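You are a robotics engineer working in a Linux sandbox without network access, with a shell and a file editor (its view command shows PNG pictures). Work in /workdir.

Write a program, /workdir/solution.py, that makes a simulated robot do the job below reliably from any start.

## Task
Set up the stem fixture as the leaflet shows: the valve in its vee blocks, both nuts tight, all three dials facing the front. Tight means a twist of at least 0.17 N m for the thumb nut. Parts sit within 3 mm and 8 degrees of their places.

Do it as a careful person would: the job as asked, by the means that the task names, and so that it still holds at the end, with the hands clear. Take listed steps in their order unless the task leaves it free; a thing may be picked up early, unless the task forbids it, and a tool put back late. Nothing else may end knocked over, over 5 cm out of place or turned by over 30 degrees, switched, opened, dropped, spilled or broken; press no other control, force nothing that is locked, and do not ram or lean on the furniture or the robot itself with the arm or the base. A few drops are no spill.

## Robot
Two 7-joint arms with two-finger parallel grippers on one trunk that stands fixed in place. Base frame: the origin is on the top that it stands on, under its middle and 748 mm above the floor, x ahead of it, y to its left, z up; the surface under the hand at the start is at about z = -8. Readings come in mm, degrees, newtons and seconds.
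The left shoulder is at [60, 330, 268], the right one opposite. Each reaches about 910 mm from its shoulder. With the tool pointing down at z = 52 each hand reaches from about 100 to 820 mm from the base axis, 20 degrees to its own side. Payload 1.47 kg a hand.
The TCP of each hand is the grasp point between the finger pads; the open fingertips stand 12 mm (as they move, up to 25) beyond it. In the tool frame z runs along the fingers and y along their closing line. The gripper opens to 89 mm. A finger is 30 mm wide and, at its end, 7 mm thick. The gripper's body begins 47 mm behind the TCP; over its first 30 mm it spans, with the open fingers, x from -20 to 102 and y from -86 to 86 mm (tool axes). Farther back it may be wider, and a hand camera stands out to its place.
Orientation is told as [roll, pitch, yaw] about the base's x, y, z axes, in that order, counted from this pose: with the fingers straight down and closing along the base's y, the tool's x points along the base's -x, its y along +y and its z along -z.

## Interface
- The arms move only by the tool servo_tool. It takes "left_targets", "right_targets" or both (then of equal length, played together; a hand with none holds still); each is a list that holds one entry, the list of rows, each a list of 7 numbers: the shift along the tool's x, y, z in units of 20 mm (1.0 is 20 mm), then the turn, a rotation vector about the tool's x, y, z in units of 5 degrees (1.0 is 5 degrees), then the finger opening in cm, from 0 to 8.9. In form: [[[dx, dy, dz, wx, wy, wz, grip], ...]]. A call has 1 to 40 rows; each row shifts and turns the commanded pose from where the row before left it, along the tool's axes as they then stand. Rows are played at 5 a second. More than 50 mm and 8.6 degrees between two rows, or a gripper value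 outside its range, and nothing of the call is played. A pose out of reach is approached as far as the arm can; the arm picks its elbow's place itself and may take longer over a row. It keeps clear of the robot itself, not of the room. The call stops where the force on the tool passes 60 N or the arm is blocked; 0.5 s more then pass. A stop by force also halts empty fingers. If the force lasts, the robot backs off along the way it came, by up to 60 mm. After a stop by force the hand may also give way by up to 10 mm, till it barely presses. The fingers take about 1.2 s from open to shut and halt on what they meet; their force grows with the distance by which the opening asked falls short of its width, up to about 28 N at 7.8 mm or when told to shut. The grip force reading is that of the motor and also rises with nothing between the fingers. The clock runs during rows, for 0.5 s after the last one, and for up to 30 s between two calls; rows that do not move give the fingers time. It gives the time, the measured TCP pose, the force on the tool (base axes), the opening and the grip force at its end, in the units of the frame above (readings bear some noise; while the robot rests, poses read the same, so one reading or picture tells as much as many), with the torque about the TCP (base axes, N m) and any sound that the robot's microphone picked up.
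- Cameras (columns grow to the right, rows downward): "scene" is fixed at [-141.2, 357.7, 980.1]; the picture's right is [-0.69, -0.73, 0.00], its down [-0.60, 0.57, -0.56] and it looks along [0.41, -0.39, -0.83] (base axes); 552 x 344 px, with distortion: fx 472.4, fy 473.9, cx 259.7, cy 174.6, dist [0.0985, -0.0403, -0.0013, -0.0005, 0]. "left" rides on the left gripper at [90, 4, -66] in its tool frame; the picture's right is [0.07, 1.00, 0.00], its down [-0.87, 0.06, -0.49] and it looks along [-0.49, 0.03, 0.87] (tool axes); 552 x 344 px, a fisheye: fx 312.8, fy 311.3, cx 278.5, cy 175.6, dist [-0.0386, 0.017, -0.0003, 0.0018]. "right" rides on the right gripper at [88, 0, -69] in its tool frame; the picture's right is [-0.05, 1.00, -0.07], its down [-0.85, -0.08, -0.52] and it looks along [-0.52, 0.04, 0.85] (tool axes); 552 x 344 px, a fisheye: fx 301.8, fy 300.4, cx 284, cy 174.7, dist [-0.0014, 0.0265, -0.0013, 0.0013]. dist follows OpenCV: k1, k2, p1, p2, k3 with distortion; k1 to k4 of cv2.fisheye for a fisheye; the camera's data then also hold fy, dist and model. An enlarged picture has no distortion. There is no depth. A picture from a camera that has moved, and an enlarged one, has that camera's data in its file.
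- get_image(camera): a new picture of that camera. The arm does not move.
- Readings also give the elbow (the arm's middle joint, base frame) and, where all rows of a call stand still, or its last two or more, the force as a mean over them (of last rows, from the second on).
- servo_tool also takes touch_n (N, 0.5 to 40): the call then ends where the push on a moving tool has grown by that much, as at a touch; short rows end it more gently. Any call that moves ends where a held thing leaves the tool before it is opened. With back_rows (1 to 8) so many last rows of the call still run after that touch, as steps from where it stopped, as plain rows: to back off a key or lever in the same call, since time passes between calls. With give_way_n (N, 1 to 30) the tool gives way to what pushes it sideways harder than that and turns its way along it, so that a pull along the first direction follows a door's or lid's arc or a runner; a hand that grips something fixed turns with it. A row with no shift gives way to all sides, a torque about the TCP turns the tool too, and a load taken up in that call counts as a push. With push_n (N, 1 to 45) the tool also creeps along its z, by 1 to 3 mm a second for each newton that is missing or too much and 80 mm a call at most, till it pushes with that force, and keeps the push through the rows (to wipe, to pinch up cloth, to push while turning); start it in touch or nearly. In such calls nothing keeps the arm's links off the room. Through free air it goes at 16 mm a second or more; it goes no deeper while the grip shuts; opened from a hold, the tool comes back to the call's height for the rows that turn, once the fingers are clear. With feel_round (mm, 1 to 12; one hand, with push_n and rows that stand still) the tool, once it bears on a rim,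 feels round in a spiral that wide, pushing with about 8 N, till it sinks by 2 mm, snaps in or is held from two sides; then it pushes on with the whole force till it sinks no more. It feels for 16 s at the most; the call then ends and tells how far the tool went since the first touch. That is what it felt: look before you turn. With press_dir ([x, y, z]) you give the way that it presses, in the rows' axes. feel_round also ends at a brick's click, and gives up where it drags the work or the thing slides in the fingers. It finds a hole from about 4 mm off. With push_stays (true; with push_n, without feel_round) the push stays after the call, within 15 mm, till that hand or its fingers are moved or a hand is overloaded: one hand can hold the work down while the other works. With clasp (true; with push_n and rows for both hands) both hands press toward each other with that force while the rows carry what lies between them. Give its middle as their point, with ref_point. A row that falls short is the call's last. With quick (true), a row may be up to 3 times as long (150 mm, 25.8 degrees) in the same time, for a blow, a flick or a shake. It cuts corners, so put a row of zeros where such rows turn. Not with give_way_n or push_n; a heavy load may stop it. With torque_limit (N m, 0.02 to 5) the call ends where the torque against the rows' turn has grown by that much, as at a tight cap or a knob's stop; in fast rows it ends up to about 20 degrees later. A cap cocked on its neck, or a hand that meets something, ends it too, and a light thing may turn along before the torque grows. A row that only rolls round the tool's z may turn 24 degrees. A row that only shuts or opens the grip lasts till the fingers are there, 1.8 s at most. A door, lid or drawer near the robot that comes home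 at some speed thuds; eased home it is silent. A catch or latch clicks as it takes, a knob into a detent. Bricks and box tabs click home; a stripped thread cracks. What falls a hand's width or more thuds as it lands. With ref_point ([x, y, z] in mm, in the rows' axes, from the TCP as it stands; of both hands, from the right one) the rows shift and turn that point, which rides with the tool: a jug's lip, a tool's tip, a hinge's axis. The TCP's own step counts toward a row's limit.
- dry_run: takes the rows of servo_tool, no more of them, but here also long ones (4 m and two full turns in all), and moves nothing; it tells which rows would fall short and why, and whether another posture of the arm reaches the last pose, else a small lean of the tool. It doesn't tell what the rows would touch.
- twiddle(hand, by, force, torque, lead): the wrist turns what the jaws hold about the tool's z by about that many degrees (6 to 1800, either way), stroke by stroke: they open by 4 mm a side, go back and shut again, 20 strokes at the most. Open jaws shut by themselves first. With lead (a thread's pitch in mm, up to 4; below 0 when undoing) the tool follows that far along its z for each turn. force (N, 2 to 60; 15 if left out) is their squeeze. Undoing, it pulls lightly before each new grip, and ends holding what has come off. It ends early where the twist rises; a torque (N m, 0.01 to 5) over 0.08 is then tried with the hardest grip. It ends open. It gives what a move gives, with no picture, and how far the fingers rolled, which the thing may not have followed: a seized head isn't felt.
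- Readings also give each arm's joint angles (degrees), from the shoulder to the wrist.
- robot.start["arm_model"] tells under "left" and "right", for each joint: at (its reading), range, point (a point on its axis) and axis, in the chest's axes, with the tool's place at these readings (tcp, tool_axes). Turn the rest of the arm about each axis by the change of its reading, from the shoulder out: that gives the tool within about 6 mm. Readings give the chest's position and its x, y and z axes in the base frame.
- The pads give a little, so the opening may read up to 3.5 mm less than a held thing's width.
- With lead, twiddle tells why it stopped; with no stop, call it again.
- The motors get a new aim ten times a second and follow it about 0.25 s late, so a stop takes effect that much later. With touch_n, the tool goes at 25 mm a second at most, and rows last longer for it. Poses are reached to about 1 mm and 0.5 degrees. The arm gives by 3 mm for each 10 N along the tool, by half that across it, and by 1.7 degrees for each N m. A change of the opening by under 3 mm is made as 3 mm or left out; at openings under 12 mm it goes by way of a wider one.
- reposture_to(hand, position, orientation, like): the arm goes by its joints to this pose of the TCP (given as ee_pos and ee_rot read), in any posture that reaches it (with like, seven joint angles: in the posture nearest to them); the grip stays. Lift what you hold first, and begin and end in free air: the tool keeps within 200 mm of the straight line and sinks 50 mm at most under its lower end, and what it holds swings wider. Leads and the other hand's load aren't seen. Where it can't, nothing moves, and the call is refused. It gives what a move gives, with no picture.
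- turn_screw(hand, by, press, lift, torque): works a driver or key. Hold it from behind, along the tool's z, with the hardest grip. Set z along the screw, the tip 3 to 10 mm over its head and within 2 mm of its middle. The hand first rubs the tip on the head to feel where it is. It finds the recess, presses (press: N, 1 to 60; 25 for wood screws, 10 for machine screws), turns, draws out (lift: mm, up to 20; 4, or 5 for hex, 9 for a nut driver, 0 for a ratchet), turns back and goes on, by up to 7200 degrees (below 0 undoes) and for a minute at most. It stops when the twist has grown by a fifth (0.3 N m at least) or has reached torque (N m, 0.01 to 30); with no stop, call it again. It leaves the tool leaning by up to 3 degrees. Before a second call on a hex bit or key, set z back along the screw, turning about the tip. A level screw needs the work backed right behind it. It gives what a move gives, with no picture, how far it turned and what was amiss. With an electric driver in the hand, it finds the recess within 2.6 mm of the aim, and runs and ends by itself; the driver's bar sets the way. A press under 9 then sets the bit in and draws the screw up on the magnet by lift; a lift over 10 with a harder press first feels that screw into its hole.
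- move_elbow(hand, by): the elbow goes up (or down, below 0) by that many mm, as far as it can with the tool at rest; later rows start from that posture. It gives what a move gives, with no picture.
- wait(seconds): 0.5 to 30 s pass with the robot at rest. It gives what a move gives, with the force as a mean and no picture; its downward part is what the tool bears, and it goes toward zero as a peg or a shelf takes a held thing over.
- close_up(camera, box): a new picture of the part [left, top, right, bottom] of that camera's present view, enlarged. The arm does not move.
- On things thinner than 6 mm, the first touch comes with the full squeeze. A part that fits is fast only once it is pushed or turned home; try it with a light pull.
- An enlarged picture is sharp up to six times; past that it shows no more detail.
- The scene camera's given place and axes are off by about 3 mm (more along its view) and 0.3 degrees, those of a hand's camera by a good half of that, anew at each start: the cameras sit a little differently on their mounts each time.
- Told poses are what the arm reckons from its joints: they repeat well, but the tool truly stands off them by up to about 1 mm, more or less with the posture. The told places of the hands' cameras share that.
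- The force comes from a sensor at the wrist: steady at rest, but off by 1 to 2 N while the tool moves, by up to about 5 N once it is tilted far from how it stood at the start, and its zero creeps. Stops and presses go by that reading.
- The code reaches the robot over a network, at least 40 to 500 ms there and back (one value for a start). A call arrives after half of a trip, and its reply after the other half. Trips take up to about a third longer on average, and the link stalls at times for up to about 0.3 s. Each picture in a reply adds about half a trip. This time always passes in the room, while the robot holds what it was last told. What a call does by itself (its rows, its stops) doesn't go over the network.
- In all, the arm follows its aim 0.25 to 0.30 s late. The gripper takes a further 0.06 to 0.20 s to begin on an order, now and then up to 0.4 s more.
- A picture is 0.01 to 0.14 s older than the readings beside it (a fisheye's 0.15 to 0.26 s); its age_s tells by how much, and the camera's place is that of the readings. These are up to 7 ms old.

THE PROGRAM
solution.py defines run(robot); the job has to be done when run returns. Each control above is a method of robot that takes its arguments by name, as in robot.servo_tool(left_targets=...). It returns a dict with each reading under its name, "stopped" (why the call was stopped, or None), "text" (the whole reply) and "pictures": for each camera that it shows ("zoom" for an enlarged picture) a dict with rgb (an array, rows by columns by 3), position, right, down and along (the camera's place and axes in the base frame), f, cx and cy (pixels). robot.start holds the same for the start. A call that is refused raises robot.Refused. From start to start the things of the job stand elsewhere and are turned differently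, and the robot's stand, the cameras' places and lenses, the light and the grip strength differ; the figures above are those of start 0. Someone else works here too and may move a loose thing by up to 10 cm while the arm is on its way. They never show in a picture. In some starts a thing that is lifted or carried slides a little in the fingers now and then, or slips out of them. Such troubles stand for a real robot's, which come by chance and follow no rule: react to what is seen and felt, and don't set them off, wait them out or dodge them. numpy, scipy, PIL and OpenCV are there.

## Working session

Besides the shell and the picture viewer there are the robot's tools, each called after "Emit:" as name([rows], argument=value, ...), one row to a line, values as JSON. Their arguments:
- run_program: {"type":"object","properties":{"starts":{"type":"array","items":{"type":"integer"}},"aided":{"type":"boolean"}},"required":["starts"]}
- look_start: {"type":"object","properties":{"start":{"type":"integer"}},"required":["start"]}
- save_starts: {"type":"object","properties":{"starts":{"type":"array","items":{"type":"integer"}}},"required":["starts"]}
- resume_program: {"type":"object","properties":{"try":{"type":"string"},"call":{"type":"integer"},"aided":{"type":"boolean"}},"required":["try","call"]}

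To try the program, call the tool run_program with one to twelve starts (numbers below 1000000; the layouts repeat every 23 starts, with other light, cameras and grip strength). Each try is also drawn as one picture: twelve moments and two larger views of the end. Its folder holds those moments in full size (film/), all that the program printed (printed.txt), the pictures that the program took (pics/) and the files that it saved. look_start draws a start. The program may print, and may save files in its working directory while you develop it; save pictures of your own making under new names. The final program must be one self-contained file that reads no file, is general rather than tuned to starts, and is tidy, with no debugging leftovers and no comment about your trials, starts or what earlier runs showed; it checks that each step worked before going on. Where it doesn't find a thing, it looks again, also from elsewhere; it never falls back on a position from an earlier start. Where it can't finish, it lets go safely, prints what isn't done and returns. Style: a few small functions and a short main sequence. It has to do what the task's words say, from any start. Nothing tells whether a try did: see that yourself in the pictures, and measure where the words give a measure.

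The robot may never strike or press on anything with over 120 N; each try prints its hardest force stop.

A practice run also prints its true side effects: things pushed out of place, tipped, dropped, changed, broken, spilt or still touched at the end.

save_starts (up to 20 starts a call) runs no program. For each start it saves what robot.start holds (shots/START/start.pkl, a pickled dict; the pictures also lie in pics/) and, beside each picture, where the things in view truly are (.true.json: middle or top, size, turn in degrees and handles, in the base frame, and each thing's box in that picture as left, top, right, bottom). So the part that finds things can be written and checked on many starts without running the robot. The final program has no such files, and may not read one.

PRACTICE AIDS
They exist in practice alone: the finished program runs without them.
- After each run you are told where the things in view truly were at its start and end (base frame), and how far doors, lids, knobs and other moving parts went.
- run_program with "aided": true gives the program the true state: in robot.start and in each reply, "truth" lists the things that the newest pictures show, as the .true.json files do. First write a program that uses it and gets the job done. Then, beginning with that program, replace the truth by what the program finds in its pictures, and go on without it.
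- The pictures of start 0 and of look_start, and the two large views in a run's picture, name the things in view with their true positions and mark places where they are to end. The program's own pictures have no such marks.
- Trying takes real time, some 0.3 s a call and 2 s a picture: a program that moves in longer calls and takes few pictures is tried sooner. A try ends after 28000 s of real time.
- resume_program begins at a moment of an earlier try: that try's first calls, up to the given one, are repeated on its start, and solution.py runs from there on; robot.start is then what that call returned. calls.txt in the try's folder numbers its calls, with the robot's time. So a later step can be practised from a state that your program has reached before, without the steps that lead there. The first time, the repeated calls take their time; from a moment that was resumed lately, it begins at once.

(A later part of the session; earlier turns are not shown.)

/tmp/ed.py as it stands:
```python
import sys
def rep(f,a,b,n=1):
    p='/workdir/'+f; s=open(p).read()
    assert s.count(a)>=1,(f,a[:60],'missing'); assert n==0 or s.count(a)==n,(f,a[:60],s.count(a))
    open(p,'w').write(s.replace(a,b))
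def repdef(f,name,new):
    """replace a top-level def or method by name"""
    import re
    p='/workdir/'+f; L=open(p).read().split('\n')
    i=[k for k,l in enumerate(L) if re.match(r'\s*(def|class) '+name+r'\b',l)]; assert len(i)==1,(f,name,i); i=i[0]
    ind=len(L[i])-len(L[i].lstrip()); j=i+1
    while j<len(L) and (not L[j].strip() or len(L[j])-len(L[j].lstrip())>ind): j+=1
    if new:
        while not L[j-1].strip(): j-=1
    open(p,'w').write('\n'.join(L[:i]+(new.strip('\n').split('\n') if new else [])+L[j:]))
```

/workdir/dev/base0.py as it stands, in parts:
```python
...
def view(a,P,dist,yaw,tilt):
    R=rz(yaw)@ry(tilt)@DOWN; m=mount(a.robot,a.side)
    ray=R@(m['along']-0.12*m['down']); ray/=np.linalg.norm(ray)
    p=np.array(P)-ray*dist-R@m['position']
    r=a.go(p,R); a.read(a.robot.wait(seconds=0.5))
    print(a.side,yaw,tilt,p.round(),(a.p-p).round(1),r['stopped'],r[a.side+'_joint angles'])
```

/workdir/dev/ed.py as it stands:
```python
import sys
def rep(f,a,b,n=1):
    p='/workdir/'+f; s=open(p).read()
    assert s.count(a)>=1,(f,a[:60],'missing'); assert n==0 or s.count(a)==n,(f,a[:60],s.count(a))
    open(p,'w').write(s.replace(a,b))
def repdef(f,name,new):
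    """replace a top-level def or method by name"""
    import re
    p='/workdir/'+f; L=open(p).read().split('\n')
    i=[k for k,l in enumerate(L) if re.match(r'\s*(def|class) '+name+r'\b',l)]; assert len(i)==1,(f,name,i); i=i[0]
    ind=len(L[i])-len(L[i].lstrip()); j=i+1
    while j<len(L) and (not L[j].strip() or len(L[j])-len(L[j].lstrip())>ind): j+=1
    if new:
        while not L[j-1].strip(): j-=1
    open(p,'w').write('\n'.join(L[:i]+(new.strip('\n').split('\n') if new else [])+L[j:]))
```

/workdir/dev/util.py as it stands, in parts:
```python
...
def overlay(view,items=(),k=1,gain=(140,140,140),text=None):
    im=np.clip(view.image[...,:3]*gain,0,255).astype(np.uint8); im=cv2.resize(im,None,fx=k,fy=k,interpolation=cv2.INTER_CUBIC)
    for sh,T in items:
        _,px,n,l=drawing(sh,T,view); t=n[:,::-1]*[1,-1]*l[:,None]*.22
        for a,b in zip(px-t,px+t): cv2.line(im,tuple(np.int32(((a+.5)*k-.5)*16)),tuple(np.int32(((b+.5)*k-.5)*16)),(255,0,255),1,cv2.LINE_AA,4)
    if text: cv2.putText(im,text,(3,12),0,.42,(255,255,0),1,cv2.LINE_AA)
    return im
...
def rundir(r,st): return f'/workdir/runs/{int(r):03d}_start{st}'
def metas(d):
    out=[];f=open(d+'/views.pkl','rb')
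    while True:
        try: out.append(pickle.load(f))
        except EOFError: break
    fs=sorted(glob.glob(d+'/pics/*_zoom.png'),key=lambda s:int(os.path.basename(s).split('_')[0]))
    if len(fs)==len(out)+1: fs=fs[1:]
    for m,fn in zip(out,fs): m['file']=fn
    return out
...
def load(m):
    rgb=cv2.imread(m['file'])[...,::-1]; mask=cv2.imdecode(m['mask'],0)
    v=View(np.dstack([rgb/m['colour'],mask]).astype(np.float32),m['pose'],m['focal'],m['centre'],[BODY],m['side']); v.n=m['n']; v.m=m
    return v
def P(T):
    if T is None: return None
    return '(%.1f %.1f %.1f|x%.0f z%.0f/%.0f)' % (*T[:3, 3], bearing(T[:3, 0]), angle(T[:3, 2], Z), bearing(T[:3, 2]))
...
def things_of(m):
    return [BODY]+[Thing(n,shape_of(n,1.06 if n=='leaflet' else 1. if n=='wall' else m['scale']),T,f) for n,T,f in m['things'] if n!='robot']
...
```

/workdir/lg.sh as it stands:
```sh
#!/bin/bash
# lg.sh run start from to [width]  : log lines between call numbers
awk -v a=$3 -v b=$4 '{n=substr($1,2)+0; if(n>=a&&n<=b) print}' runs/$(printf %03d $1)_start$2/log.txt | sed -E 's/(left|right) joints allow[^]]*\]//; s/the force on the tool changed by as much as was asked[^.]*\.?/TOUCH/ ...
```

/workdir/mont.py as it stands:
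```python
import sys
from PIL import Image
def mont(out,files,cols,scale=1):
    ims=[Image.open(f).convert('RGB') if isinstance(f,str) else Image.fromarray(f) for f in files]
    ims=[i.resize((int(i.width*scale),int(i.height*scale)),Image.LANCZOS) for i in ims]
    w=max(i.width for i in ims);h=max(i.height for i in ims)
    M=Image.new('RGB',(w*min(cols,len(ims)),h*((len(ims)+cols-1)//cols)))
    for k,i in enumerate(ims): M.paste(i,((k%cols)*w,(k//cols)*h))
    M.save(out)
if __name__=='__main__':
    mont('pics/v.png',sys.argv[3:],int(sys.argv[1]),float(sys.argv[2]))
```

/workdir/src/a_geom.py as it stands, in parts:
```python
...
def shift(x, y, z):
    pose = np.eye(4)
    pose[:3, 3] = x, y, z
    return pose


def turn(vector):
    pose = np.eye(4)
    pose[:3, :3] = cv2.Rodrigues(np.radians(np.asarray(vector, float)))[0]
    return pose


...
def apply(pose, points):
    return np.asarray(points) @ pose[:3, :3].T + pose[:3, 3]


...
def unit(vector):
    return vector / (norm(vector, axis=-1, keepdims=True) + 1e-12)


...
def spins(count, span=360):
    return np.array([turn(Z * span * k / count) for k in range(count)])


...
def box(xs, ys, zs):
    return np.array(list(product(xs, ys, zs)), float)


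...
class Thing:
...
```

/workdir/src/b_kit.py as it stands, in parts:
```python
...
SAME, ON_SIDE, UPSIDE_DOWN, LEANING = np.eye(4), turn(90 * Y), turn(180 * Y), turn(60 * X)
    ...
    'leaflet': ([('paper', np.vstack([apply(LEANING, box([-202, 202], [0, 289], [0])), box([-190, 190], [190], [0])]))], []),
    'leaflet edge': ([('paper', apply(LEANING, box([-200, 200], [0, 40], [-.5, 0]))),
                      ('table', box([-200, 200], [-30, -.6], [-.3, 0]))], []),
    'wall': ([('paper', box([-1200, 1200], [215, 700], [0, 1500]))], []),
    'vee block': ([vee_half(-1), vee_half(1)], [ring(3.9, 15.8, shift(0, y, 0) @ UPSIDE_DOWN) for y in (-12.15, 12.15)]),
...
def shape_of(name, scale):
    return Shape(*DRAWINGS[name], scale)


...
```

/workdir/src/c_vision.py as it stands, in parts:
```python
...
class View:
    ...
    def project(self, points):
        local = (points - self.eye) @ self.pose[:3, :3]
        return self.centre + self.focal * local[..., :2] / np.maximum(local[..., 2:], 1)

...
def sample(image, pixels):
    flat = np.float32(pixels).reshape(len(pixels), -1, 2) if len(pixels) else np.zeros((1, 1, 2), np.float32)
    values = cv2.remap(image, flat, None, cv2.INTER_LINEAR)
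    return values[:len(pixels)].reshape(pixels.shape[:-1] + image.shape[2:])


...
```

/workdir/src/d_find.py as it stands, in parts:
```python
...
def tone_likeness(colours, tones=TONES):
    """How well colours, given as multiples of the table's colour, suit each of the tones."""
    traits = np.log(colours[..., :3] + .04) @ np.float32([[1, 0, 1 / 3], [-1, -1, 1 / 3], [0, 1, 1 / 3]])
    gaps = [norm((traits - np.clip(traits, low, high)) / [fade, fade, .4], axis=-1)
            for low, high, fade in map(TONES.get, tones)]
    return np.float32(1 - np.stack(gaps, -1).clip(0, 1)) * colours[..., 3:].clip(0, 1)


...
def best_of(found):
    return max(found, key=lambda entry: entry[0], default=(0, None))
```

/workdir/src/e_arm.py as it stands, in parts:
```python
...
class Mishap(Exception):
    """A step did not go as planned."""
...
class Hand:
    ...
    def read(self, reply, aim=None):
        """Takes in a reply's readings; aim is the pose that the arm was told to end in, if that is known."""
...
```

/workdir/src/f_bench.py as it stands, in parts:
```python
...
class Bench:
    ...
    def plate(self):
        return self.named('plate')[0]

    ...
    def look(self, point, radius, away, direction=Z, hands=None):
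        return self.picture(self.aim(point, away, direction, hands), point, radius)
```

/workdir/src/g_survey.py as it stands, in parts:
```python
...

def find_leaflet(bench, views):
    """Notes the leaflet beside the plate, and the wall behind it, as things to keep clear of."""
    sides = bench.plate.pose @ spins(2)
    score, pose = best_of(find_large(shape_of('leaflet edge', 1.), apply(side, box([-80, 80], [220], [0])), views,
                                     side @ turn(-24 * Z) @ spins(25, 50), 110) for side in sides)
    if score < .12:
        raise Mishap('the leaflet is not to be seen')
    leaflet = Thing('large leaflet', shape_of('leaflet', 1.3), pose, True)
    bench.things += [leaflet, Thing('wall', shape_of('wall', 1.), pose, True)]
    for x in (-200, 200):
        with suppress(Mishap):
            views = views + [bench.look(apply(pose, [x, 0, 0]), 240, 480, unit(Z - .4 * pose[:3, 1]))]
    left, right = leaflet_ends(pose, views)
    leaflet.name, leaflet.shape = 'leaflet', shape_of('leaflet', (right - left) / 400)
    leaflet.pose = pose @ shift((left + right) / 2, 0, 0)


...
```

```bash
cd /workdir && ./lg.sh 16 3 918 953 250 | grep -v -e " err " -e plan_move | head -60; grep -h "left the tool" runs/016*/log.txt | grep -v MISHAP | sed -E 's/ J \[[^]]*\]//; s/ +/ /g' | cut -c1-260
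```

```text
[918] . l 1 [109.1 54.6 93.4] [0 0 -151] F [0.3 0.2 0.3] w 27.3 
[919] . l 1 [108.6 53.8 89. ] [0 0 -151] F [0.3 0.2 0.5] w 27.3 
[920] . l 13 {'touch_n': 4} [107.7 53.9 36.5] [0 0 -151] F [0.3 0.2 0.3] w 27.3 
[921] . l 1 [107.6 53.5 36.8] [0 0 -151] F [0.1 0. 0.6] w 18.1 
[922] . l 3 [108.5 53.6 57. ] [0 0 -151] F [0.2 0.1 0.1] w 18.1 
[924] . l 27 [310.3 -75.2 149.5] [0 0 58] F [0.1 0.1 0.5] w 18.1 
[926] pic 291 left [309.7 -75.4 105.3] 70 f 488
[926] refine in_hand 0.61 shift [-0.4 -1.6 1. ] turn [-0. 0.1 0. ]
[926] refine in_hand 0.24 shift [1.3 1.1 1.3] turn [1. -1.2 -0. ]
[926] refine in_hand 0.41 shift [-0.8 -2.3 -1. ] turn [-4.9 2.8 0. ]
[926] refine in_hand 0.44 shift [0.3 -0.5 0.9] turn [-4.1 1.7 0. ]
[926] refine in_hand 0.61 shift [1.7 1.7 1.1] turn [0. 0.1 0. ]
[926] refine in_hand 0.13 shift [0.4 0.3 -0.7] turn [2.5 -1.5 0. ]
[926] refine in_hand 0.25 shift [1. 0.9 1.8] turn [0.1 -0.3 -0.1]
[926] refine in_hand 0.15 shift [-0.3 -1.1 -0.9] turn [-0.6 -0.1 -0.1]
[926] refine in_hand 0.21 shift [-0.2 -0.3 0.3] turn [0.1 -0.2 -0. ]
[926] refine in_hand 0.09 shift [-0.1 -0.4 -0.5] turn [-0.4 0.2 -0. ]
[926] refine in_hand 0.21 shift [-0.3 -1.2 -0.5] turn [-1.1 0.6 -0. ]
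[926] refine in_hand 0.19 shift [0.7 0.2 1.4] turn [0.6 -0.3 0. ]
[926] refine in_hand 0.31 shift [1.3 1.5 -0. ] turn [3.3 -2.2 0. ]
[926] refine in_hand 0.24 shift [0.2 0. 0.9] turn [0.8 -0.5 -0. ]
[926] refine in_hand 0.33 shift [0.9 0.7 -2.5] turn [-2.1 1. 0.1]
[926] refine in_hand 0.40 shift [0.1 -1. 2.9] turn [4.9 -3.2 0. ]
[926] refine in_hand 0.29 shift [0.1 0.5 1.5] turn [4.2 -2.5 -0. ]
[926] refine in_hand 0.15 shift [0. 0.4 -1.1] turn [-2.4 1.9 -0.1]
[926] in_hand [[1.26 pillar(309.1 -77.2 137.8|x-152 z0/33) left 18.38 (108.3 53.6 36.8|x29 z180/-18) (309.7 -75.1 55.7|x-122 z180/115)] v291 (0.6 0.3 12.9|x30 z180/-180)] -> (2.2 -0.3 11.9|x30 z180/-154)
[926] drift [0.1 -0. -0. ] -0.03
[927] . l 1 [310.9 -72.7 149.6] [0 0 58] F [0. 0.2 0.3] w 18.1 
[928] . l 40 {'touch_n': 3.5} [311.1 -73.1 115.9] [0 0 58] F [-0.1 0.2 0.6] w 18.1 @16 TOUCH
[929] . l 24 {'push_n': 8, 'press_dir': [0.0, -0.0, 1.0]} [311. -72.9 93.4] [0 0 49] F [0.2 -0.4 0.9] w 7.6 @9 the held thing left the tool; the commanded pose is now the measured one
[930] . l 24 {'push_n': 8, 'press_dir': [0.0, -0.0, 1.0]} [311.1 -72.7 93.4] [0 0 49] F [-2.1 2.9 7.1] w 7.6 
[931] . l 3 {'push_n': 10, 'feel_round': 3, 'press_dir': [0.0, -0.0, 1.0]} [311.4 -72.4 93.2] [0 1 49] F [-8.6 1. 10. ] w 7.6 the left tool went since the first touch: [0.3, 0.3, -0.1]
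[932] . l 24 {'push_n': 8, 'press_dir': [-0.02, -0.0, 1.0]} [314.2 -69.9 93.2] [0 1 48] F [-5.3 3.4 8.5] w 7.6 
[932] work_home [left pillar (2.2 -0.3 11.9|x30 z180/-154) (310.7 -73.2 54.6|x-122 z180/32)] -> False
[933] . l 6 [315.5 -68. 106.6] [0 0 49] F [-11.9 20.7 33.2] w 7.1 stops so far: 1, the hardest at 76 N @6 the force on the tool passed its limit at 76 N (the readings are from after the stop); the commanded pose is now the measured one
[935] pic 292 left [312.7 -71.6 77.4] 70 f 439
[935] MISHAP the pillar has slipped out
[936] . l 1 [315.6 -67.9 106.6] [0 1 49] F [-3.7 8.5 16.1] w 7.1 stops so far: 1, the hardest at 76 N
[938] . l 28 [315.6 -67.7 110.7] [0 0 50] F [0.9 -0.9 -0.4] w 7.1 stops so far: 2, the hardest at 76 N @3 the force on the tool passed its limit at 69 N (the readings are from after the stop); the commanded pose is now the measured one
[938] MISHAP @3 the force on the tool passed its limit at 69 N (the readings are from after the stop); the commanded pose is now the measured one
[939] . l 26 {'touch_n': 3} [315.6 -67.7 110.7] [0 0 50] F [0.4 -0.1 0.6] w 7.1 stops so far: 2, the hardest at 76 N @2 TOUCH
[940] . l 1 [315.6 -67.8 110.6] [0 0 50] F [0.3 0. 0.2] w 27.5 stops so far: 2, the hardest at 76 N
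[941] . l 5 [316.4 -67.4 166.3] [0 0 50] F [0.2 0.2 0.2] w 27.5 stops so far: 2, the hardest at 76 N
[942] . l 1 [316.2 -67.5 165.9] [0 0 50] F [0.1 0.1 0.2] w 88.0 stops so far: 2, the hardest at 76 N
[942] free_spot [pillar(580.4 -195.4 9.4|x101 z87/97)] -> [180. -20. -1.1]
[944] . l 11 [551.6 -139.5 135.6] [-18 14 75] F [0.5 -0.5 0.4] w 88.0 stops so far: 2, the hardest at 76 N
[946] pic 293 left [580.4 -195.4 9.4] 51 f 1107
[948] . l 36 [158.3 601.8 327.4] [0 0 170] F [0.2 0.1 0.6] w 88.0 stops so far: 2, the hardest at 76 N
[950] . r 23 [565.7 -186. 146.3] [3 1 -180] F [0.2 -0.3 0.4] w 87.6 stops so far: 2, the hardest at 76 N
[952] pic 294 right [580.4 -195.4 9.4] 51 f 1129
[952] track [(580.4 -195.4 9.4|x101 z87/97) [v293 v294] [8 8 8 10 10 10] 10] -> [0.06 (580.0 -197.5 9.0|x98 z85/94)]
[952] MISHAP the pillar is not where it was
[223 t359 c26] . r 15 [ 311.6 -344.4 125. ] [ -8 -4 -89] F [ 0. -0.1 -0.4] w 0.0 stopped in row 6 (right hand): the held thing left the tool; the commanded pose is now the measured one
[363 t594 c42] . l 11 [453.6 140.3 55.2] [ 0 0 150] F [-0.1 -0.1 0.2] w 0.0 stopped in row 1 (left hand): the held thing left the tool; the commanded pose is now the measured one
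[530 t833 c257] . l 11 [311.6 -19.4 78.8] [ 0 -15 88] F [0. 0.2 0.6] w 2.1 stopped in row 11 (left hand): the held thing left the tool; the commanded pose is now the measured one
[571 t888 c271] . l 11 [298.2 31.8 100.6] [ 0 -1 71] F [0.1 0.1 0.4] w 0.0 stopped in row 2 (left hand): the held thing left the tool; the commanded pose is now the measured one
[929 t1452 c347] . l 24 {'push_n': 8, 'press_dir': [0.0, -0.0, 1.0]} [311. -72.9 93.4] [ 0 0 49] F [ 0.2 -0.4 0.9] w 7.6 stopped in row 9 (left hand): the held thing left the tool; the commanded pose is now the measured one
[472 t753 c73] . l 11 [301.9 83.4 138.1] [ 0 0 128] F [ 0.1 0.3 -0.3] w 0.0 stopped in row 10 (left hand): the held thing left the tool; the commanded pose is now the measured one
[367 t661 c52] . l 3 [299.2 184.7 44.7] [ 0 0 151] F [-0.4 0.1 0.4] w 0.0 stopped in row 3 (left hand): the held thing left the tool; the commanded pose is now the measured one
[687 t1602 c98] . l 28 [353.9 105.7 53.7] [ 6 -38 -124] F [ 0. 0.8 -0.1] w 0.0 stopped in row 1 (left hand): the held thing left the tool; the commanded pose is now the measured one
```

```bash
cd /workdir && grep -n "raise_elbow" src/*.py; ls runs | tail -3; cat rt.py; cat ps.py; cat wv.py; df -h /workdir | tail -1
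```

```text
src/e_arm.py:133:    def raise_elbow(self):
016_start7
016_start8
017_start7
# rt.py names run:start,start ... : recognition scores on the search's close views against truth
exec(open('/workdir/dev/util.py').read())
import multiprocessing as mp
if os.path.exists('/tmp/patch.py'): exec(open('/tmp/patch.py').read())
names=sys.argv[1].split(',') if sys.argv[1]!='all' else ('vee block','bush','nut','end stop','pillar','dial')
def one(a):
    tag,m=a; b=bench_of(m); v=load(m); v.screens=b.named('robot','leaflet'); v=v.without(b.things,1); out=[]
    tr=[t for t in m['truth'] or [] if not any(x.name==NAMES[t['name']] and norm(x.middle-t['centre'])<10 for x in b.things)]
    for name in names:
        for handy in (True,False):
            sh=shape_of(name,b.scale); s,T=find_small(name,sh,level_at(b,m['point']),v,handy)
            ok=[t for t in tr if NAMES[t['name']]==name and norm((np.array(t['centre'])-m['point'])[:2])<22+12*(name=='dial') and (name=='dial' or (t['tilt']<5 or name=='pillar' and t['tilt']>175)==handy)]
            hit=T is not None and any(NAMES[t['name']]==name and norm((apply(T,sh.middle)-t['centre'])*[1,1,.3])<7 for t in tr)
            if ok and (handy or name!='dial'): out.append((name,'T',s if hit else -s,tag))
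            elif not (hit and name=='dial'):
                on=[NAMES[t['name']] for t in tr if T is not None and norm((apply(T,sh.middle)-t['centre'])[:2])<25]
                out.append((name,'F',s,tag+('h' if handy else 'u')+(on[0][:2].upper() if on else '')))
    return out
jobs=[]
for a in sys.argv[2:]:
    r,ss=a.split(':')
    for st in ss.split(','):
        seen=[]
        for m in metas(rundir(r,st)):
            if m['radius']==72 and 'inspect' in m['caller'] and sum(norm(m['point']-p)<25 for p in seen)<3: seen.append(m['point']); jobs.append((f"{r}:{st}:{m['n']}",m))
cv2.setNumThreads(1)
res=sum(mp.Pool(2).map(one,jobs),[])
print(len(jobs),'views')
for name in names:
    T=sorted((s,t) for n,k,s,t in res if n==name and k=='T'); F=sorted(((s,t) for n,k,s,t in res if n==name and k=='F'),reverse=True)
    print(name,'n',len(T),'median %.2f'%np.median([s for s,_ in T] or [0]),'low',' '.join('%.2f@%s'%x for x in T[:6]),'| false',' '.join('%.2f@%s'%x for x in F[:6]))
# offline: sequences of lay-asides for each rest of each part
exec(open('/workdir/dev/util.py').read())
ms=metas(rundir(12,0)); m=at_call(ms,412)
for name,x,z in [STEPS[k] for k in (0,2,4,5,7,8,12,13,15)]:
    if len(sys.argv)>1 and name not in sys.argv[1:]: continue
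    for r,rest in enumerate(RESTS[name]):
      for a in (20,200):
        b=bench_of(m); b.things=[t for t in b.things if t.name not in COUNTS]; k=STEPS.index((name,x,z))
        sf=lambda n,x,z: b.plate.pose@shift(x*b.scale,0,z*b.scale)@turn(-90*Y*(n=='valve'))
        b.things+=[Thing(s[0],shape_of(s[0],b.scale),sf(*s),True) for s in STEPS[:k]]
        sh=shape_of(name,b.scale); p=Thing(name,sh,laid(sh,turn(a*Z)@rest,np.array([430,220,b.floor]))); b.things.append(p)
        seat=sf(name,x,z)@shift(0,0,THREAD*(name=='nut')); goals=seat@(spins(24) if name=='dial' else symmetries(name)); costs=(name=='dial')*2*np.sqrt(angle(goals[:,:3,0],seat[:3,0])/180)
        o=[];t=time.process_time()
        d=lambda pl:'%.1f(w%.0f %.0f>%.0f z%.0f)'%(pl.cost,pl.width,angle(pl.pick[:3,2],-Z),angle(pl.place[:3,2],-Z),angle(pl.goal[:3,2],Z)) if pl.hand else 'inf'
        for i in range(4):
            pl=plan_move(b,p,goals,costs)
            if pl.hand and not better_laid_aside(b,p,goals,costs): o.append('direct '+d(pl)); break
            pl=plan_aside(b,p); o.append('aside '+d(pl))
            if not pl.hand: break
            p.pose=laid(sh,pl.goal,np.r_[apply(pl.goal,sh.middle)[:2],b.floor])
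        print(name,x,r,a,' | '.join(o),'cpu %.1f'%(time.process_time()-t))
        if name in ROUND and abs(rest[2,2])>.99: break
# wv.py run start x,y,z [from to] : views that show a point, with what the search makes of it
exec(open('/workdir/dev/util.py').read())
ms=metas(rundir(sys.argv[1],sys.argv[2])); p=np.array(eval(sys.argv[3]),float); ims=[]
a,z=(int(sys.argv[4]),int(sys.argv[5])) if len(sys.argv)>4 else (0,9999)
for m in ms:
    if 'inspect' not in m['caller'] or not a<=m['call']<=z or norm(m['point']-p)>(300 if m['radius']>100 else 45): continue
    b=bench_of(m); v=load(m); v.screens=b.named('robot','leaflet')
    if not v.shows(p[None])[0]: continue
    if m['radius']>100:
        sp=busy_spots(v.without(b.things,3),b.floor); t='open%d busy%.0f'%(in_open(v,[p])[0],min([norm((s-p)[:2]) for s in sp] or [999]))
    else:
        n=len(b.things); s=note_small(b,v,m['point'],.1); t='%.2f %s'%(s,b.things[-1].name if len(b.things)>n else '')
    it=[(b.things[-1].shape,b.things[-1].pose)] if m['radius']<100 and len(b.things)>n else []
    w=v.without(b.things[:len(things_of(m))],3 if m['radius']>100 else 1).crop(p,60,230); w.image[...,0]+=.5*(w.image[...,3]>1.5)
    ims.append(overlay(w,it,gain=(110,143,115),text=f"{m['n']} {t}"))
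    if len(ims)>=int(os.environ.get('N',12)): break
print(len(ims)); mont('pics/v.png',ims,min(6,len(ims)),1)
/dev/vda        252G  3.0G   79G   4% /
```

```bash
cd /workdir && cat > /tmp/v1.py <<'EOF'
exec(open('/workdir/dev/util.py').read())
ms=metas(rundir(16,3)); ims=[]
last=things_of(ms[293])
L=[t for t in last if t.name=='leaflet'][0]; print(P(L.pose))
for m in ms[:4]:
    v=load(m); ims.append(cv2.resize(overlay(v,[(L.shape,L.pose)],gain=(110,143,115),text=str(m['n'])),(460,300)))
for n in (293,294):
    v=load(ms[n]); ims.append(cv2.resize(overlay(v,[(L.shape,L.pose)],gain=(110,143,115),text=str(n)),(460,300)))
mont('pics/v.png',ims,3,1)
EOF
python3 /tmp/v1.py; grep -h leaflet_ends runs/016*/log.txt | cut -c1-200
```

```text
(609.1 -39.6 -2.6|x-83 z0/-68)
[18 t32 c4] leaflet_ends [(525.3 -24.2 -4.2|x-90 z0/-61) [v0 v1 v2 v3]] -> [-228.00 220.00] cpu 0.0
[18 t27 c4] leaflet_ends [(529.9 -85.7 3.9|x-90 z0/-74) [v0 v1 v2 v3]] -> [-202.00 208.00] cpu 0.0
[18 t27 c4] leaflet_ends [(606.2 -14.7 -2.7|x-83 z0/-68) [v0 v1 v2 v3]] -> [-226.00 276.00] cpu 0.0
[18 t26 c4] leaflet_ends [(542.2 -118.5 -4.6|x-90 z0/-58) [v0 v1 v2 v3]] -> [-222.00 222.00] cpu 0.0
[19 t35 c4] leaflet_ends [(563.9 228.3 -8.7|x-95 z0/-53) [v0 v1 v2 v3]] -> [-246.00 200.00] cpu 0.0
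[18 t28 c4] leaflet_ends [(533.3 -51.4 -12.8|x-84 z0/-112) [v0 v1 v2 v3]] -> [-238.00 222.00] cpu 0.0
[19 t33 c3] leaflet_ends [(495.3 -188.5 -2.9|x-89 z0/-17) [v0 v1 v2 v3]] -> [-222.00 236.00] cpu 0.0
[18 t29 c4] leaflet_ends [(485.8 -229.8 0.5|x-91 z0/-99) [v0 v1 v2 v3]] -> [-202.00 220.00] cpu 0.0
```

View /workdir/pics/v.png

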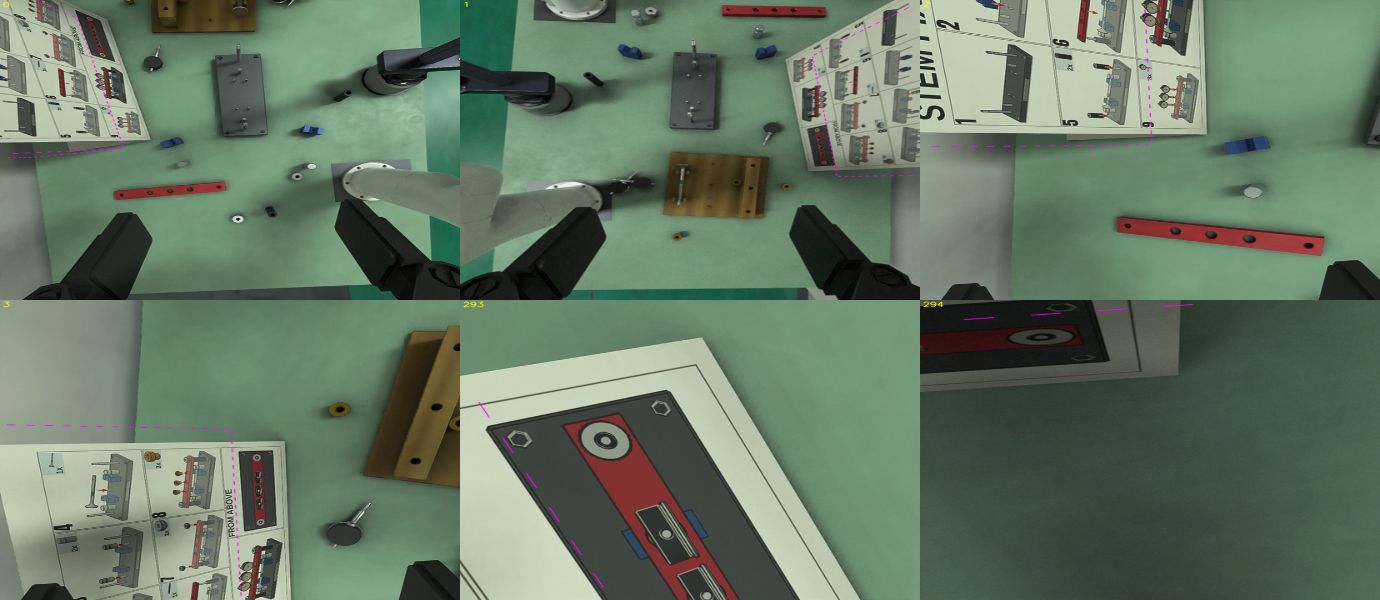

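```bash
cd /workdir && cat > /tmp/v2.py <<'EOF'
exec(open('/workdir/dev/util.py').read())
for d in sorted(glob.glob('runs/*')):
    if not os.path.exists(d+'/views.pkl'): continue
    try: ms=metas(d)
    except Exception as e: continue
    if len(ms)<14 or 'file' not in ms[13]: continue
    th={n:T for n,T,f in ms[13]['things']}
    if 'leaflet' in th: print(d[5:].replace('_start',':'),P(inv(th['plate'])@th['leaflet']).split(' z')[0],end='; ')
EOF
python3 /tmp/v2.py
```

```text
009:12 (81.3 204.0 -0.2|x1; 009:13 (-38.3 247.4 1.0|x-2; 010:0 (-42.6 252.4 -0.8|x1; 010:2 (-21.4 220.4 0.2|x0; 011:0 (-42.3 252.6 0.7|x1; 011:1 (-12.9 233.1 6.1|x-1; 011:2 (-20.5 217.4 8.5|x0; 012:0 (-41.5 253.2 -0.1|x1; 012:1 (-12.8 233.2 6.1|x-1; 013:0 (-41.5 253.2 -0.1|x1; 015:0 (-41.5 253.2 -0.1|x1; 016:10 (-95.1 232.8 3.7|x-1; 016:2 (-20.0 217.2 8.8|x0; 016:3 (58.9 298.0 -1.5|x9; 016:4 (49.5 232.0 7.6|x-3; 016:5 (-91.1 229.0 0.4|x0; 016:6 (17.3 232.1 -1.5|x2; 016:7 (2.9 194.6 2.6|x1; 016:8 (53.1 208.6 7.8|x4; 
```

```bash
cd /workdir && cat > /tmp/e2.py <<'EOF'
exec(open('/workdir/dev/ed.py').read())
repdef('src/d_find.py','leaflet_ends','''
def paper_edge(frames, views):
    """The (strength, length, pose) of the line along which the table most clearly gives way to paper.

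    It is looked for along the x and ahead on the y of each frame.
    """
    xs, ys, found = np.arange(-420., 421, 5), np.arange(130., 331, 4), []
    maps = [tone_likeness(view.image, ['paper', 'table']) for view in views]
    for frame in frames:
        points = apply(frame, box(xs, ys, [0])).reshape(len(xs), -1, 3)
        tones = np.array([sample(tone_map, view.project(points)) for tone_map, view in zip(maps, views)])
        votes = (tones[:, :, 3:, 0] * tones[:, :, 1:-2, 1] * tones[:, :, :-3, 1]).max(0)
        total = np.cumsum(votes - .3, 0)
        gain = total - np.minimum.accumulate(total)
        right, row = np.unravel_index(gain.argmax(), gain.shape)
        ends = xs[[total[:right + 1, row].argmin(), right]] + 2.5
        found.append((gain.max(), np.ptp(ends), frame @ shift(ends.mean(), ys[row + 2], 0)))
    return best_of(found)
''')
repdef('src/g_survey.py','find_leaflet','''
def find_leaflet(bench, views):
    """Notes the leaflet beside the plate, and the wall behind it, as things to keep clear of."""
    frames = np.vstack([bench.plate.pose @ side @ turn(-24 * Z) @ spins(65, 48.75) for side in spins(2)])
    _, length, pose = paper_edge(frames, views)
    if length < 120:
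        raise Mishap('the leaflet is not to be seen')
    leaflet = Thing('large leaflet', shape_of('leaflet', max(1.3, 2.4 - length / 400)), pose, True)
    bench.things += [leaflet, Thing('wall', shape_of('wall', 1.), pose, True)]
    for x in (-200, 200):
        with suppress(Mishap):
            views = views + [bench.look(apply(pose, [x, 0, 0]), 240, 480, unit(Z - .4 * pose[:3, 1]))]
    _, length, leaflet.pose = paper_edge(frames, views)
    leaflet.name, leaflet.shape = 'leaflet', shape_of('leaflet', max(length, 800 - length) / 400)
''')
rep('src/b_kit.py','''    'leaflet edge': ([('paper', apply(LEANING, box([-200, 200], [0, 40], [-.5, 0]))),
                      ('table', box([-200, 200], [-30, -.6], [-.3, 0]))], []),
''','')
EOF
python3 /tmp/e2.py; cat > /tmp/v3.py <<'EOF'
exec(open('/workdir/dev/util.py').read())
ims=[]
for r,s in [(9,12),(9,13),(12,0),(12,1)]+[(16,s) for s in (2,3,4,5,6,7,8,10)]:
    ms=metas(rundir(r,s)); pl={n:T for n,T,f in ms[2]['things']}['plate']; old={n:T for n,T,f in ms[5]['things']}['leaflet']
    frames = np.vstack([pl @ side @ turn(-24 * Z) @ spins(65, 48.75) for side in spins(2)])
    vs=[load(m) for m in ms[:4]]; t=time.process_time()
    a=paper_edge(frames,vs[:2]); b=paper_edge(frames,vs)
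    print(s,'%.0f %.0f'%a[:2],P(a[2]),'%.0f %.0f'%b[:2],P(b[2]),'old',P(old),'%.1f'%(time.process_time()-t))
    for v in vs[2:]: ims.append(cv2.resize(overlay(v,[(shape_of('leaflet',max(b[1],800-b[1])/400),b[2])],gain=(110,143,115),text=str(s)),(280,180),interpolation=cv2.INTER_AREA))
mont('pics/v.png',ims,6,1)
EOF
python3 /tmp/v3.py
```

```text
12 62 460 (507.0 -323.8 -7.6|x-95 z0/-141) 62 460 (507.0 -323.8 -7.6|x-95 z0/-141) old (507.0 -322.9 -6.5|x-95 z0/-145) 0.9
13 52 370 (556.2 155.7 -9.0|x-97 z0/15) 52 370 (556.2 155.7 -9.0|x-97 z0/15) old (564.0 223.2 -6.7|x-97 z0/27) 0.8
0 58 420 (567.0 -7.7 -7.2|x-87 z0/88) 59 420 (571.0 -7.5 -7.2|x-87 z0/88) old (570.5 -6.4 -9.0|x-87 z0/99) 0.9
1 53 490 (524.1 0.4 -11.1|x-95 z0/68) 55 490 (524.1 0.4 -11.1|x-95 z0/68) old (525.6 9.7 -4.2|x-96 z0/74) 0.8
2 57 410 (527.5 -87.5 2.5|x-90 z0/-72) 57 410 (527.3 -89.7 2.5|x-90 z0/-72) old (529.9 -88.7 3.9|x-90 z0/-74) 0.8
3 57 410 (546.3 -43.0 -4.2|x-83 z0/-65) 57 410 (546.3 -43.0 -4.2|x-83 z0/-65) old (609.1 -39.6 -2.7|x-83 z0/-68) 0.8
4 61 445 (540.2 -119.1 -5.8|x-90 z0/-47) 62 450 (544.2 -116.6 -5.8|x-90 z0/-47) old (542.2 -118.5 -4.6|x-90 z0/-58) 0.8
5 44 325 (560.8 184.3 -11.2|x-95 z0/-59) 62 450 (565.2 249.7 -11.2|x-94 z0/-59) old (566.0 251.2 -8.7|x-95 z0/-53) 0.8
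6 45 485 (532.6 -49.5 -13.4|x-84 z0/-101) 45 485 (532.6 -49.5 -13.4|x-84 z0/-101) old (532.5 -43.5 -12.8|x-84 z0/-112) 0.9
7 63 460 (494.4 -196.2 -3.1|x-90 z0/-32) 64 465 (494.6 -196.1 -3.1|x-89 z0/-32) old (495.4 -195.5 -2.9|x-89 z0/-17) 0.8
8 59 425 (487.5 -236.8 -4.4|x-92 z0/-110) 59 425 (488.4 -239.2 -4.4|x-91 z0/-110) old (485.6 -238.8 0.5|x-91 z0/-99) 0.8
10 64 460 (524.2 -24.9 -5.4|x-90 z0/-45) 64 465 (525.5 -20.4 -5.4|x-90 z0/-45) old (525.3 -20.2 -4.2|x-90 z0/-61) 0.8
```

View /workdir/pics/v.png

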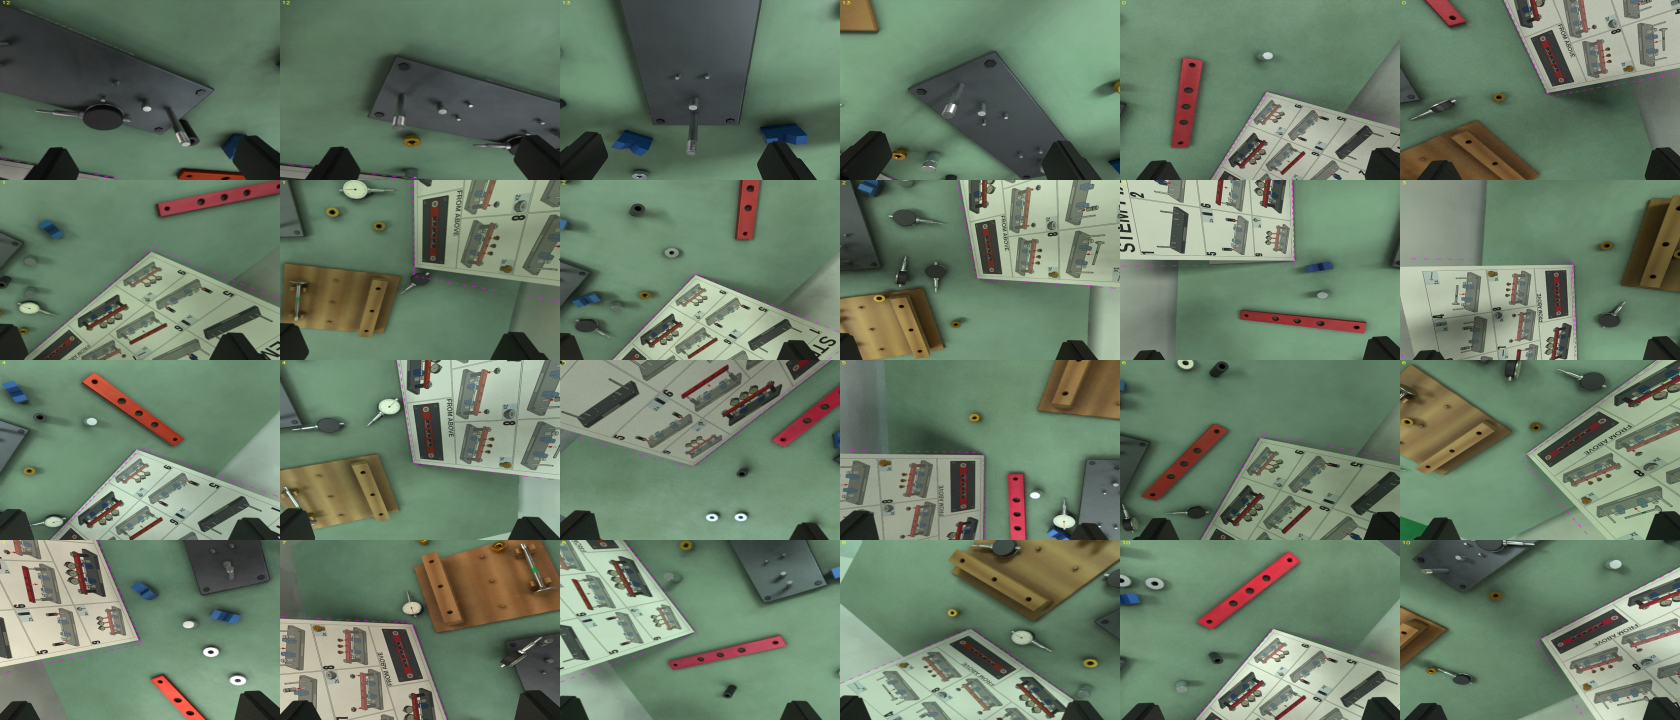

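```bash
cd /workdir && cat > /tmp/e3.py <<'EOF'
exec(open('/workdir/dev/ed.py').read())
rep('src/d_find.py',"""    maps = [tone_likeness(view.image, ['paper', 'table']) for view in views]""","""    maps = [np.dstack([tone_likeness(view.image, ['paper', 'table']), view.image[..., 3]]) for view in views]""")
rep('src/d_find.py',"""        tones = np.array([sample(tone_map, view.project(points)) for tone_map, view in zip(maps, views)])
        votes = (tones[:, :, 3:, 0] * tones[:, :, 1:-2, 1] * tones[:, :, :-3, 1]).max(0)
""","""        paper, table, seen = np.moveaxis([sample(m, view.project(points)) for m, view in zip(maps, views)], 3, 0)
        votes = (paper[..., 3:] * table[..., 1:-2] * table[..., :-3]).sum(0) / seen[..., 3:].sum(0).clip(1)
""")
rep('src/d_find.py',"np.cumsum(votes - .3, 0)","np.cumsum(votes - .25, 0)")
EOF
python3 /tmp/e3.py; python3 /tmp/v3.py | cut -c1-100; grep -h leaflet_ends runs/012_start1/log.txt
```

```text
12 65 460 (507.0 -323.8 -7.6|x-95 z0/-141) 52 460 (507.0 -323.8 -7.6|x-95 z0/-141) old (507.0 -322.9
13 54 370 (556.2 155.7 -9.0|x-97 z0/15) 53 370 (556.2 155.7 -9.0|x-97 z0/15) old (564.0 223.2 -6.7|x
0 60 415 (566.9 -5.2 -7.2|x-87 z0/88) 59 415 (566.9 -5.2 -7.2|x-87 z0/88) old (570.5 -6.4 -9.0|x-87 
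1 47 470 (525.0 10.4 -11.1|x-95 z0/68) 49 465 (525.2 12.8 -11.1|x-95 z0/68) old (525.6 9.7 -4.2|x-96
2 46 415 (527.5 -90.0 2.5|x-90 z0/-72) 50 410 (527.3 -89.7 2.5|x-90 z0/-72) old (529.9 -88.7 3.9|x-9
3 58 410 (546.3 -43.0 -4.2|x-83 z0/-65) 58 410 (546.3 -43.0 -4.2|x-83 z0/-65) old (609.1 -39.6 -2.7|
4 59 445 (540.2 -119.1 -5.8|x-90 z0/-47) 60 445 (540.2 -119.1 -5.8|x-90 z0/-47) old (542.2 -118.5 -4
5 37 320 (561.0 186.8 -11.2|x-95 z0/-59) 58 450 (566.5 251.6 -11.2|x-95 z0/-59) old (566.0 251.2 -8.
6 44 480 (531.7 -45.1 -13.4|x-84 z0/-101) 43 460 (531.7 -45.1 -13.4|x-84 z0/-101) old (532.5 -43.5 -
7 67 460 (494.4 -196.2 -3.1|x-90 z0/-32) 67 460 (494.4 -196.2 -3.1|x-90 z0/-32) old (495.4 -195.5 -2
8 62 425 (487.5 -236.8 -4.4|x-92 z0/-110) 58 425 (487.5 -236.8 -4.4|x-92 z0/-110) old (485.6 -238.8 
10 67 455 (524.2 -22.4 -5.4|x-90 z0/-45) 67 455 (524.2 -22.4 -5.4|x-90 z0/-45) old (525.3 -20.2 -4.2
[19 t35 c4] leaflet_ends [(522.9 -18.1 -4.2|x-96 z0/74) [v0 v1 v2 v3]] -> [-256.00 200.00] cpu 0.0
```

```bash
cd /workdir && ./lg.sh 16 5 320 366 200 | grep -E "track|confirm|in_hand|pic|MISHAP|check_seat" | grep -v refine | head -30; echo; ./lg.sh 16 7 274 315 200 | grep -E "track|confirm|in_hand|pic|MISHAP|check_seat|TOUCH" | head -60 | cut -c1-220
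```

```text
[320] pic 78 left [322.2 116.9 31. ] 46 f 1014
[320] check_seat [left end stop(322.2 116.9 31.0|x-66 z0/-59)] -> None
[324] pic 79 left [233.2 -117.7 15.9] 89 f 612
[328] pic 80 left [233.2 -117.7 15.9] 89 f 609
[328] track [(233.2 -117.7 15.9|x136 z89/72) [v79 v80] [8 8 8 10 10 10] 10] -> [0.31 (232.2 -117.8 16.0|x169 z90/73)]
[328] MISHAP the valve is not where it was
[332] pic 81 left [233.2 -117.7 -6.4] 240 f 438
[333] pic 82 left [235.6 -117.4 15.8] 94 f 1128
[333] track [(235.6 -117.4 15.8|x-135 z90/73) [v82] [8 8 8 10 10 10] 25] -> [0.45 (234.5 -118.0 19.2|x-110 z92/73)]
[334] pic 83 left [395.6 -247.4 11.6] 72 f 1364
[338] pic 84 left [234.5 -118. 19.2] 89 f 614
[342] pic 85 left [234.5 -118. 19.2] 89 f 609
[342] track [(234.5 -118.0 19.2|x-110 z92/73) [v84 v85] [8 8 8 10 10 10] 10] -> [0.48 (234.2 -118.9 23.0|x149 z90/73)]
[342] confirm [valve(234.2 -118.9 23.0|x149 z90/73) [v84 v85]] -> None
[350] pic 86 right [234.2 -118.9 23. ] 89 f 416
[350] track [(234.2 -118.9 23.0|x149 z90/73) [v84 v85 v86] [8 8 8 10 10 10] 10] -> [0.51 (234.4 -120.0 21.2|x160 z90/73)]
[350] confirm [valve(234.4 -120.0 21.2|x160 z90/73) [v84 v85 v86]] -> None
[359] pic 87 right [328.9 189.5 67.9] 84 f 356
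[359] in_hand [[1.07 valve(328.2 190.1 82.3|x77 z89/84) right 6.95 (232.7 -125.7 40.9|x73 z180/151) (328.9 183.4 59.4|x84 z180/121)] v87 (5.7 -0.1 19.8|x98 z90/-0)] -> (6.3 -0.4 19.1|x8 z91/0)
[366] pic 88 right [329.5 189.3 39.7] 89 f 430
[366] check_seat [right valve(329.5 189.3 39.7|x121 z90/84)] -> None

[274] pic 67 right [300.1 -262.2 35.6] 47 f 932
[274] check_seat [right end stop(300.1 -262.2 35.6|x-1 z0/-32)] -> None
[278] pic 68 right [260.6 -488.6 20.6] 94 f 566
[282] pic 69 right [260.6 -488.6 20.6] 94 f 566
[282] track [(260.6 -488.6 20.6|x-105 z91/90) [v68 v69] [8 8 8 10 10 10] 10] -> [0.59 (262.9 -489.9 25.9|x-168 z91/89)]
[282] confirm [valve(262.9 -489.9 25.9|x-168 z91/89) [v68 v69]] -> None
[288] pic 70 right [262.9 -489.9 25.9] 94 f 435
[288] track [(262.9 -489.9 25.9|x-168 z91/89) [v68 v69 v70] [8 8 8 10 10 10] 10] -> [0.59 (263.0 -489.8 26.0|x-175 z91/89)]
[288] confirm [valve(263.0 -489.8 26.0|x-175 z91/89) [v68 v69 v70]] -> None
[297] pic 71 right [301.2 -185.5 73.6] 89 f 380
[297] refine in_hand 0.31 shift [-0.1 -0.9 -0. ] turn [0.5 -0. 0. ]
[297] refine in_hand 0.25 shift [0. 0.5 0.3] turn [0.2 -0. -0.1]
[297] refine in_hand 0.29 shift [-0.2 0.5 0.4] turn [-2.2 0. -0.1]
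[297] refine in_hand 0.25 shift [-0. 0.2 1.4] turn [1.6 -0. -0. ]
[297] refine in_hand 0.31 shift [0.4 -0.3 0.6] turn [1. -0. -0.5]
[297] refine in_hand 0.24 shift [0. 0.5 0.5] turn [-0.4 0. -0.1]
[297] refine in_hand 0.27 shift [-0. 0.4 -1.1] turn [-2.4 0. 0.1]
[297] refine in_hand 0.35 shift [-0.2 0.5 -0.9] turn [-0.2 -0.1 0.4]
[297] refine in_hand 0.30 shift [-0.4 -0.7 -1.5] turn [0. -0.1 0.4]
[297] refine in_hand 0.32 shift [-0.1 0.3 -1. ] turn [-0.5 -0.1 0.3]
[297] refine in_hand 0.31 shift [0.6 -1.6 -0.9] turn [-1.1 0.2 -0.6]
[297] refine in_hand 0.32 shift [-0.2 -0.3 -0.7] turn [0.4 -0.1 0.4]
[297] refine in_hand 0.28 shift [-0.2 -0.3 -0.8] turn [1.9 -0.1 -0.2]
[297] refine in_hand 0.31 shift [-0.2 -1.2 -0.6] turn [0. -0. -0.]
[297] refine in_hand 0.21 shift [-0.1 0.5 -0.1] turn [-0.8 -0.1 -0.3]
[297] refine in_hand 0.27 shift [-0.3 0.2 -0.3] turn [1.3 -0. -0. ]
[297] refine in_hand 0.36 shift [-0.3 -1. -1.4] turn [-1.6 -0. -0.2]
[297] refine in_hand 0.35 shift [-0.2 0.5 -0.1] turn [-1.1 -0. -0.1]
[297] in_hand [[1.44 valve(301.5 -193.2 85.6|x-90 z106/89) right 7.39 (264.2 -495.9 45.8|x-91 z176/-170) (300.8 -191.1 64.6|x-91 z180/148)] v71 (-6.7 0.4 20.2|x128 z90/-180)] -> (0.4 0.7 22.9|x0 z74/-
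[299] . r 19 {'touch_n': 3.5} [302.4 -189.9 82.8] [0 -15 90] F [-0.4 -0.3 1.1] w 8.0 @13 TOUCH
[303] pic 72 right [303.3 -185.1 70.9] 89 f 361
[303] refine in_hand 0.43 shift [-0. -0.7 -0.1] turn [-0.5 0. 0.3]
[303] refine in_hand 0.41 shift [0.2 -0.6 1.1] turn [-1.8 0.1 0.2]
[303] refine in_hand 0.44 shift [-0.1 -0.2 0.5] turn [1.1 -0. 0.4]
[303] refine in_hand 0.40 shift [0.1 -0.2 -0. ] turn [1.1 -0. 0.4]
[303] refine in_hand 0.40 shift [0. -0. 0.1] turn [-1.7 0.1 0.2]
[303] refine in_hand 0.32 shift [0.2 -0.3 0.8] turn [-1.9 0.1 0.2]
[303] refine in_hand 0.31 shift [-0. 0.3 0.2] turn [0.3 -0.2 0.6]
[303] refine in_hand 0.37 shift [0.1 0.4 -0.9] turn [1.4 -0.2 0.5]
[303] refine in_hand 0.39 shift [-0.2 0.6 -0.1] turn [1.7 -0.1 -0. ]
[303] refine in_hand 0.38 shift [0.1 0.2 -0.8] turn [0.4 -0.2 0.6]
[303] refine in_hand 0.30 shift [0.1 0.1 -0.1] turn [1.2 -0.2 0.5]
[303] refine in_hand 0.37 shift [0.1 0.2 -1.1] turn [0.8 -0.1 0.4]
[303] refine in_hand 0.30 shift [-0.1 0.3 -0.8] turn [0.8 -0. -0. ]
[303] refine in_hand 0.34 shift [0.2 -0.3 -0.1] turn [-0.9 -0. -0.2]
[303] refine in_hand 0.29 shift [-0. -0.2 -0.7] turn [2.6 -0.1 -0. ]
[303] refine in_hand 0.32 shift [0.1 0.2 -0.4] turn [0.8 -0. 0. ]
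[303] refine in_hand 0.34 shift [0. 0.3 -0.8] turn [1. -0. -0.]
[303] refine in_hand 0.39 shift [0.3 -0.2 0.2] turn [1. -0.1 -0.3]
[303] in_hand [[1.44 valve(304.4 -185.9 83.7|x-90 z91/88) right 7.39 (264.2 -495.9 45.8|x-91 z176/-170) (300.8 -191.1 64.6|x-91 z180/148)] v72 (0.4 0.7 22.9|x0 z74/-180)] -> (1.1 0.7 22.9|x0 z74/-180)
[305] . r 18 {'touch_n': 3.5} [301.4 -190.3 77.1] [0 -16 90] F [0.1 -0.4 0.2] w 7.7 @14 TOUCH
[309] pic 73 right [299. -180.9 70.6] 89 f 353
[309] refine in_hand 0.38 shift [-0.2 -0.2 -0.1] turn [-2.1 0. 0. ]
[309] refine in_hand 0.32 shift [0.1 0.7 0.3] turn [-0.2 0. -0.1]
[309] refine in_hand 0.40 shift [-0.2 -0.4 -0.1] turn [1. -0. 0.1]
[309] refine in_hand 0.39 shift [0. 0.3 0.1] turn [-0.5 0. -0.1]
[309] refine in_hand 0.30 shift [-0.1 0.5 -0.3] turn [-0.4 0. 0. ]
[309] refine in_hand 0.31 shift [0.1 0.5 -0.2] turn [-2.4 0. -0.1]
[309] refine in_hand 0.35 shift [-0.2 0.3 -0.5] turn [2.4 -0.1 0.4]
[309] refine in_hand 0.31 shift [0. 0.9 -0.6] turn [1. -0. 0.]
```

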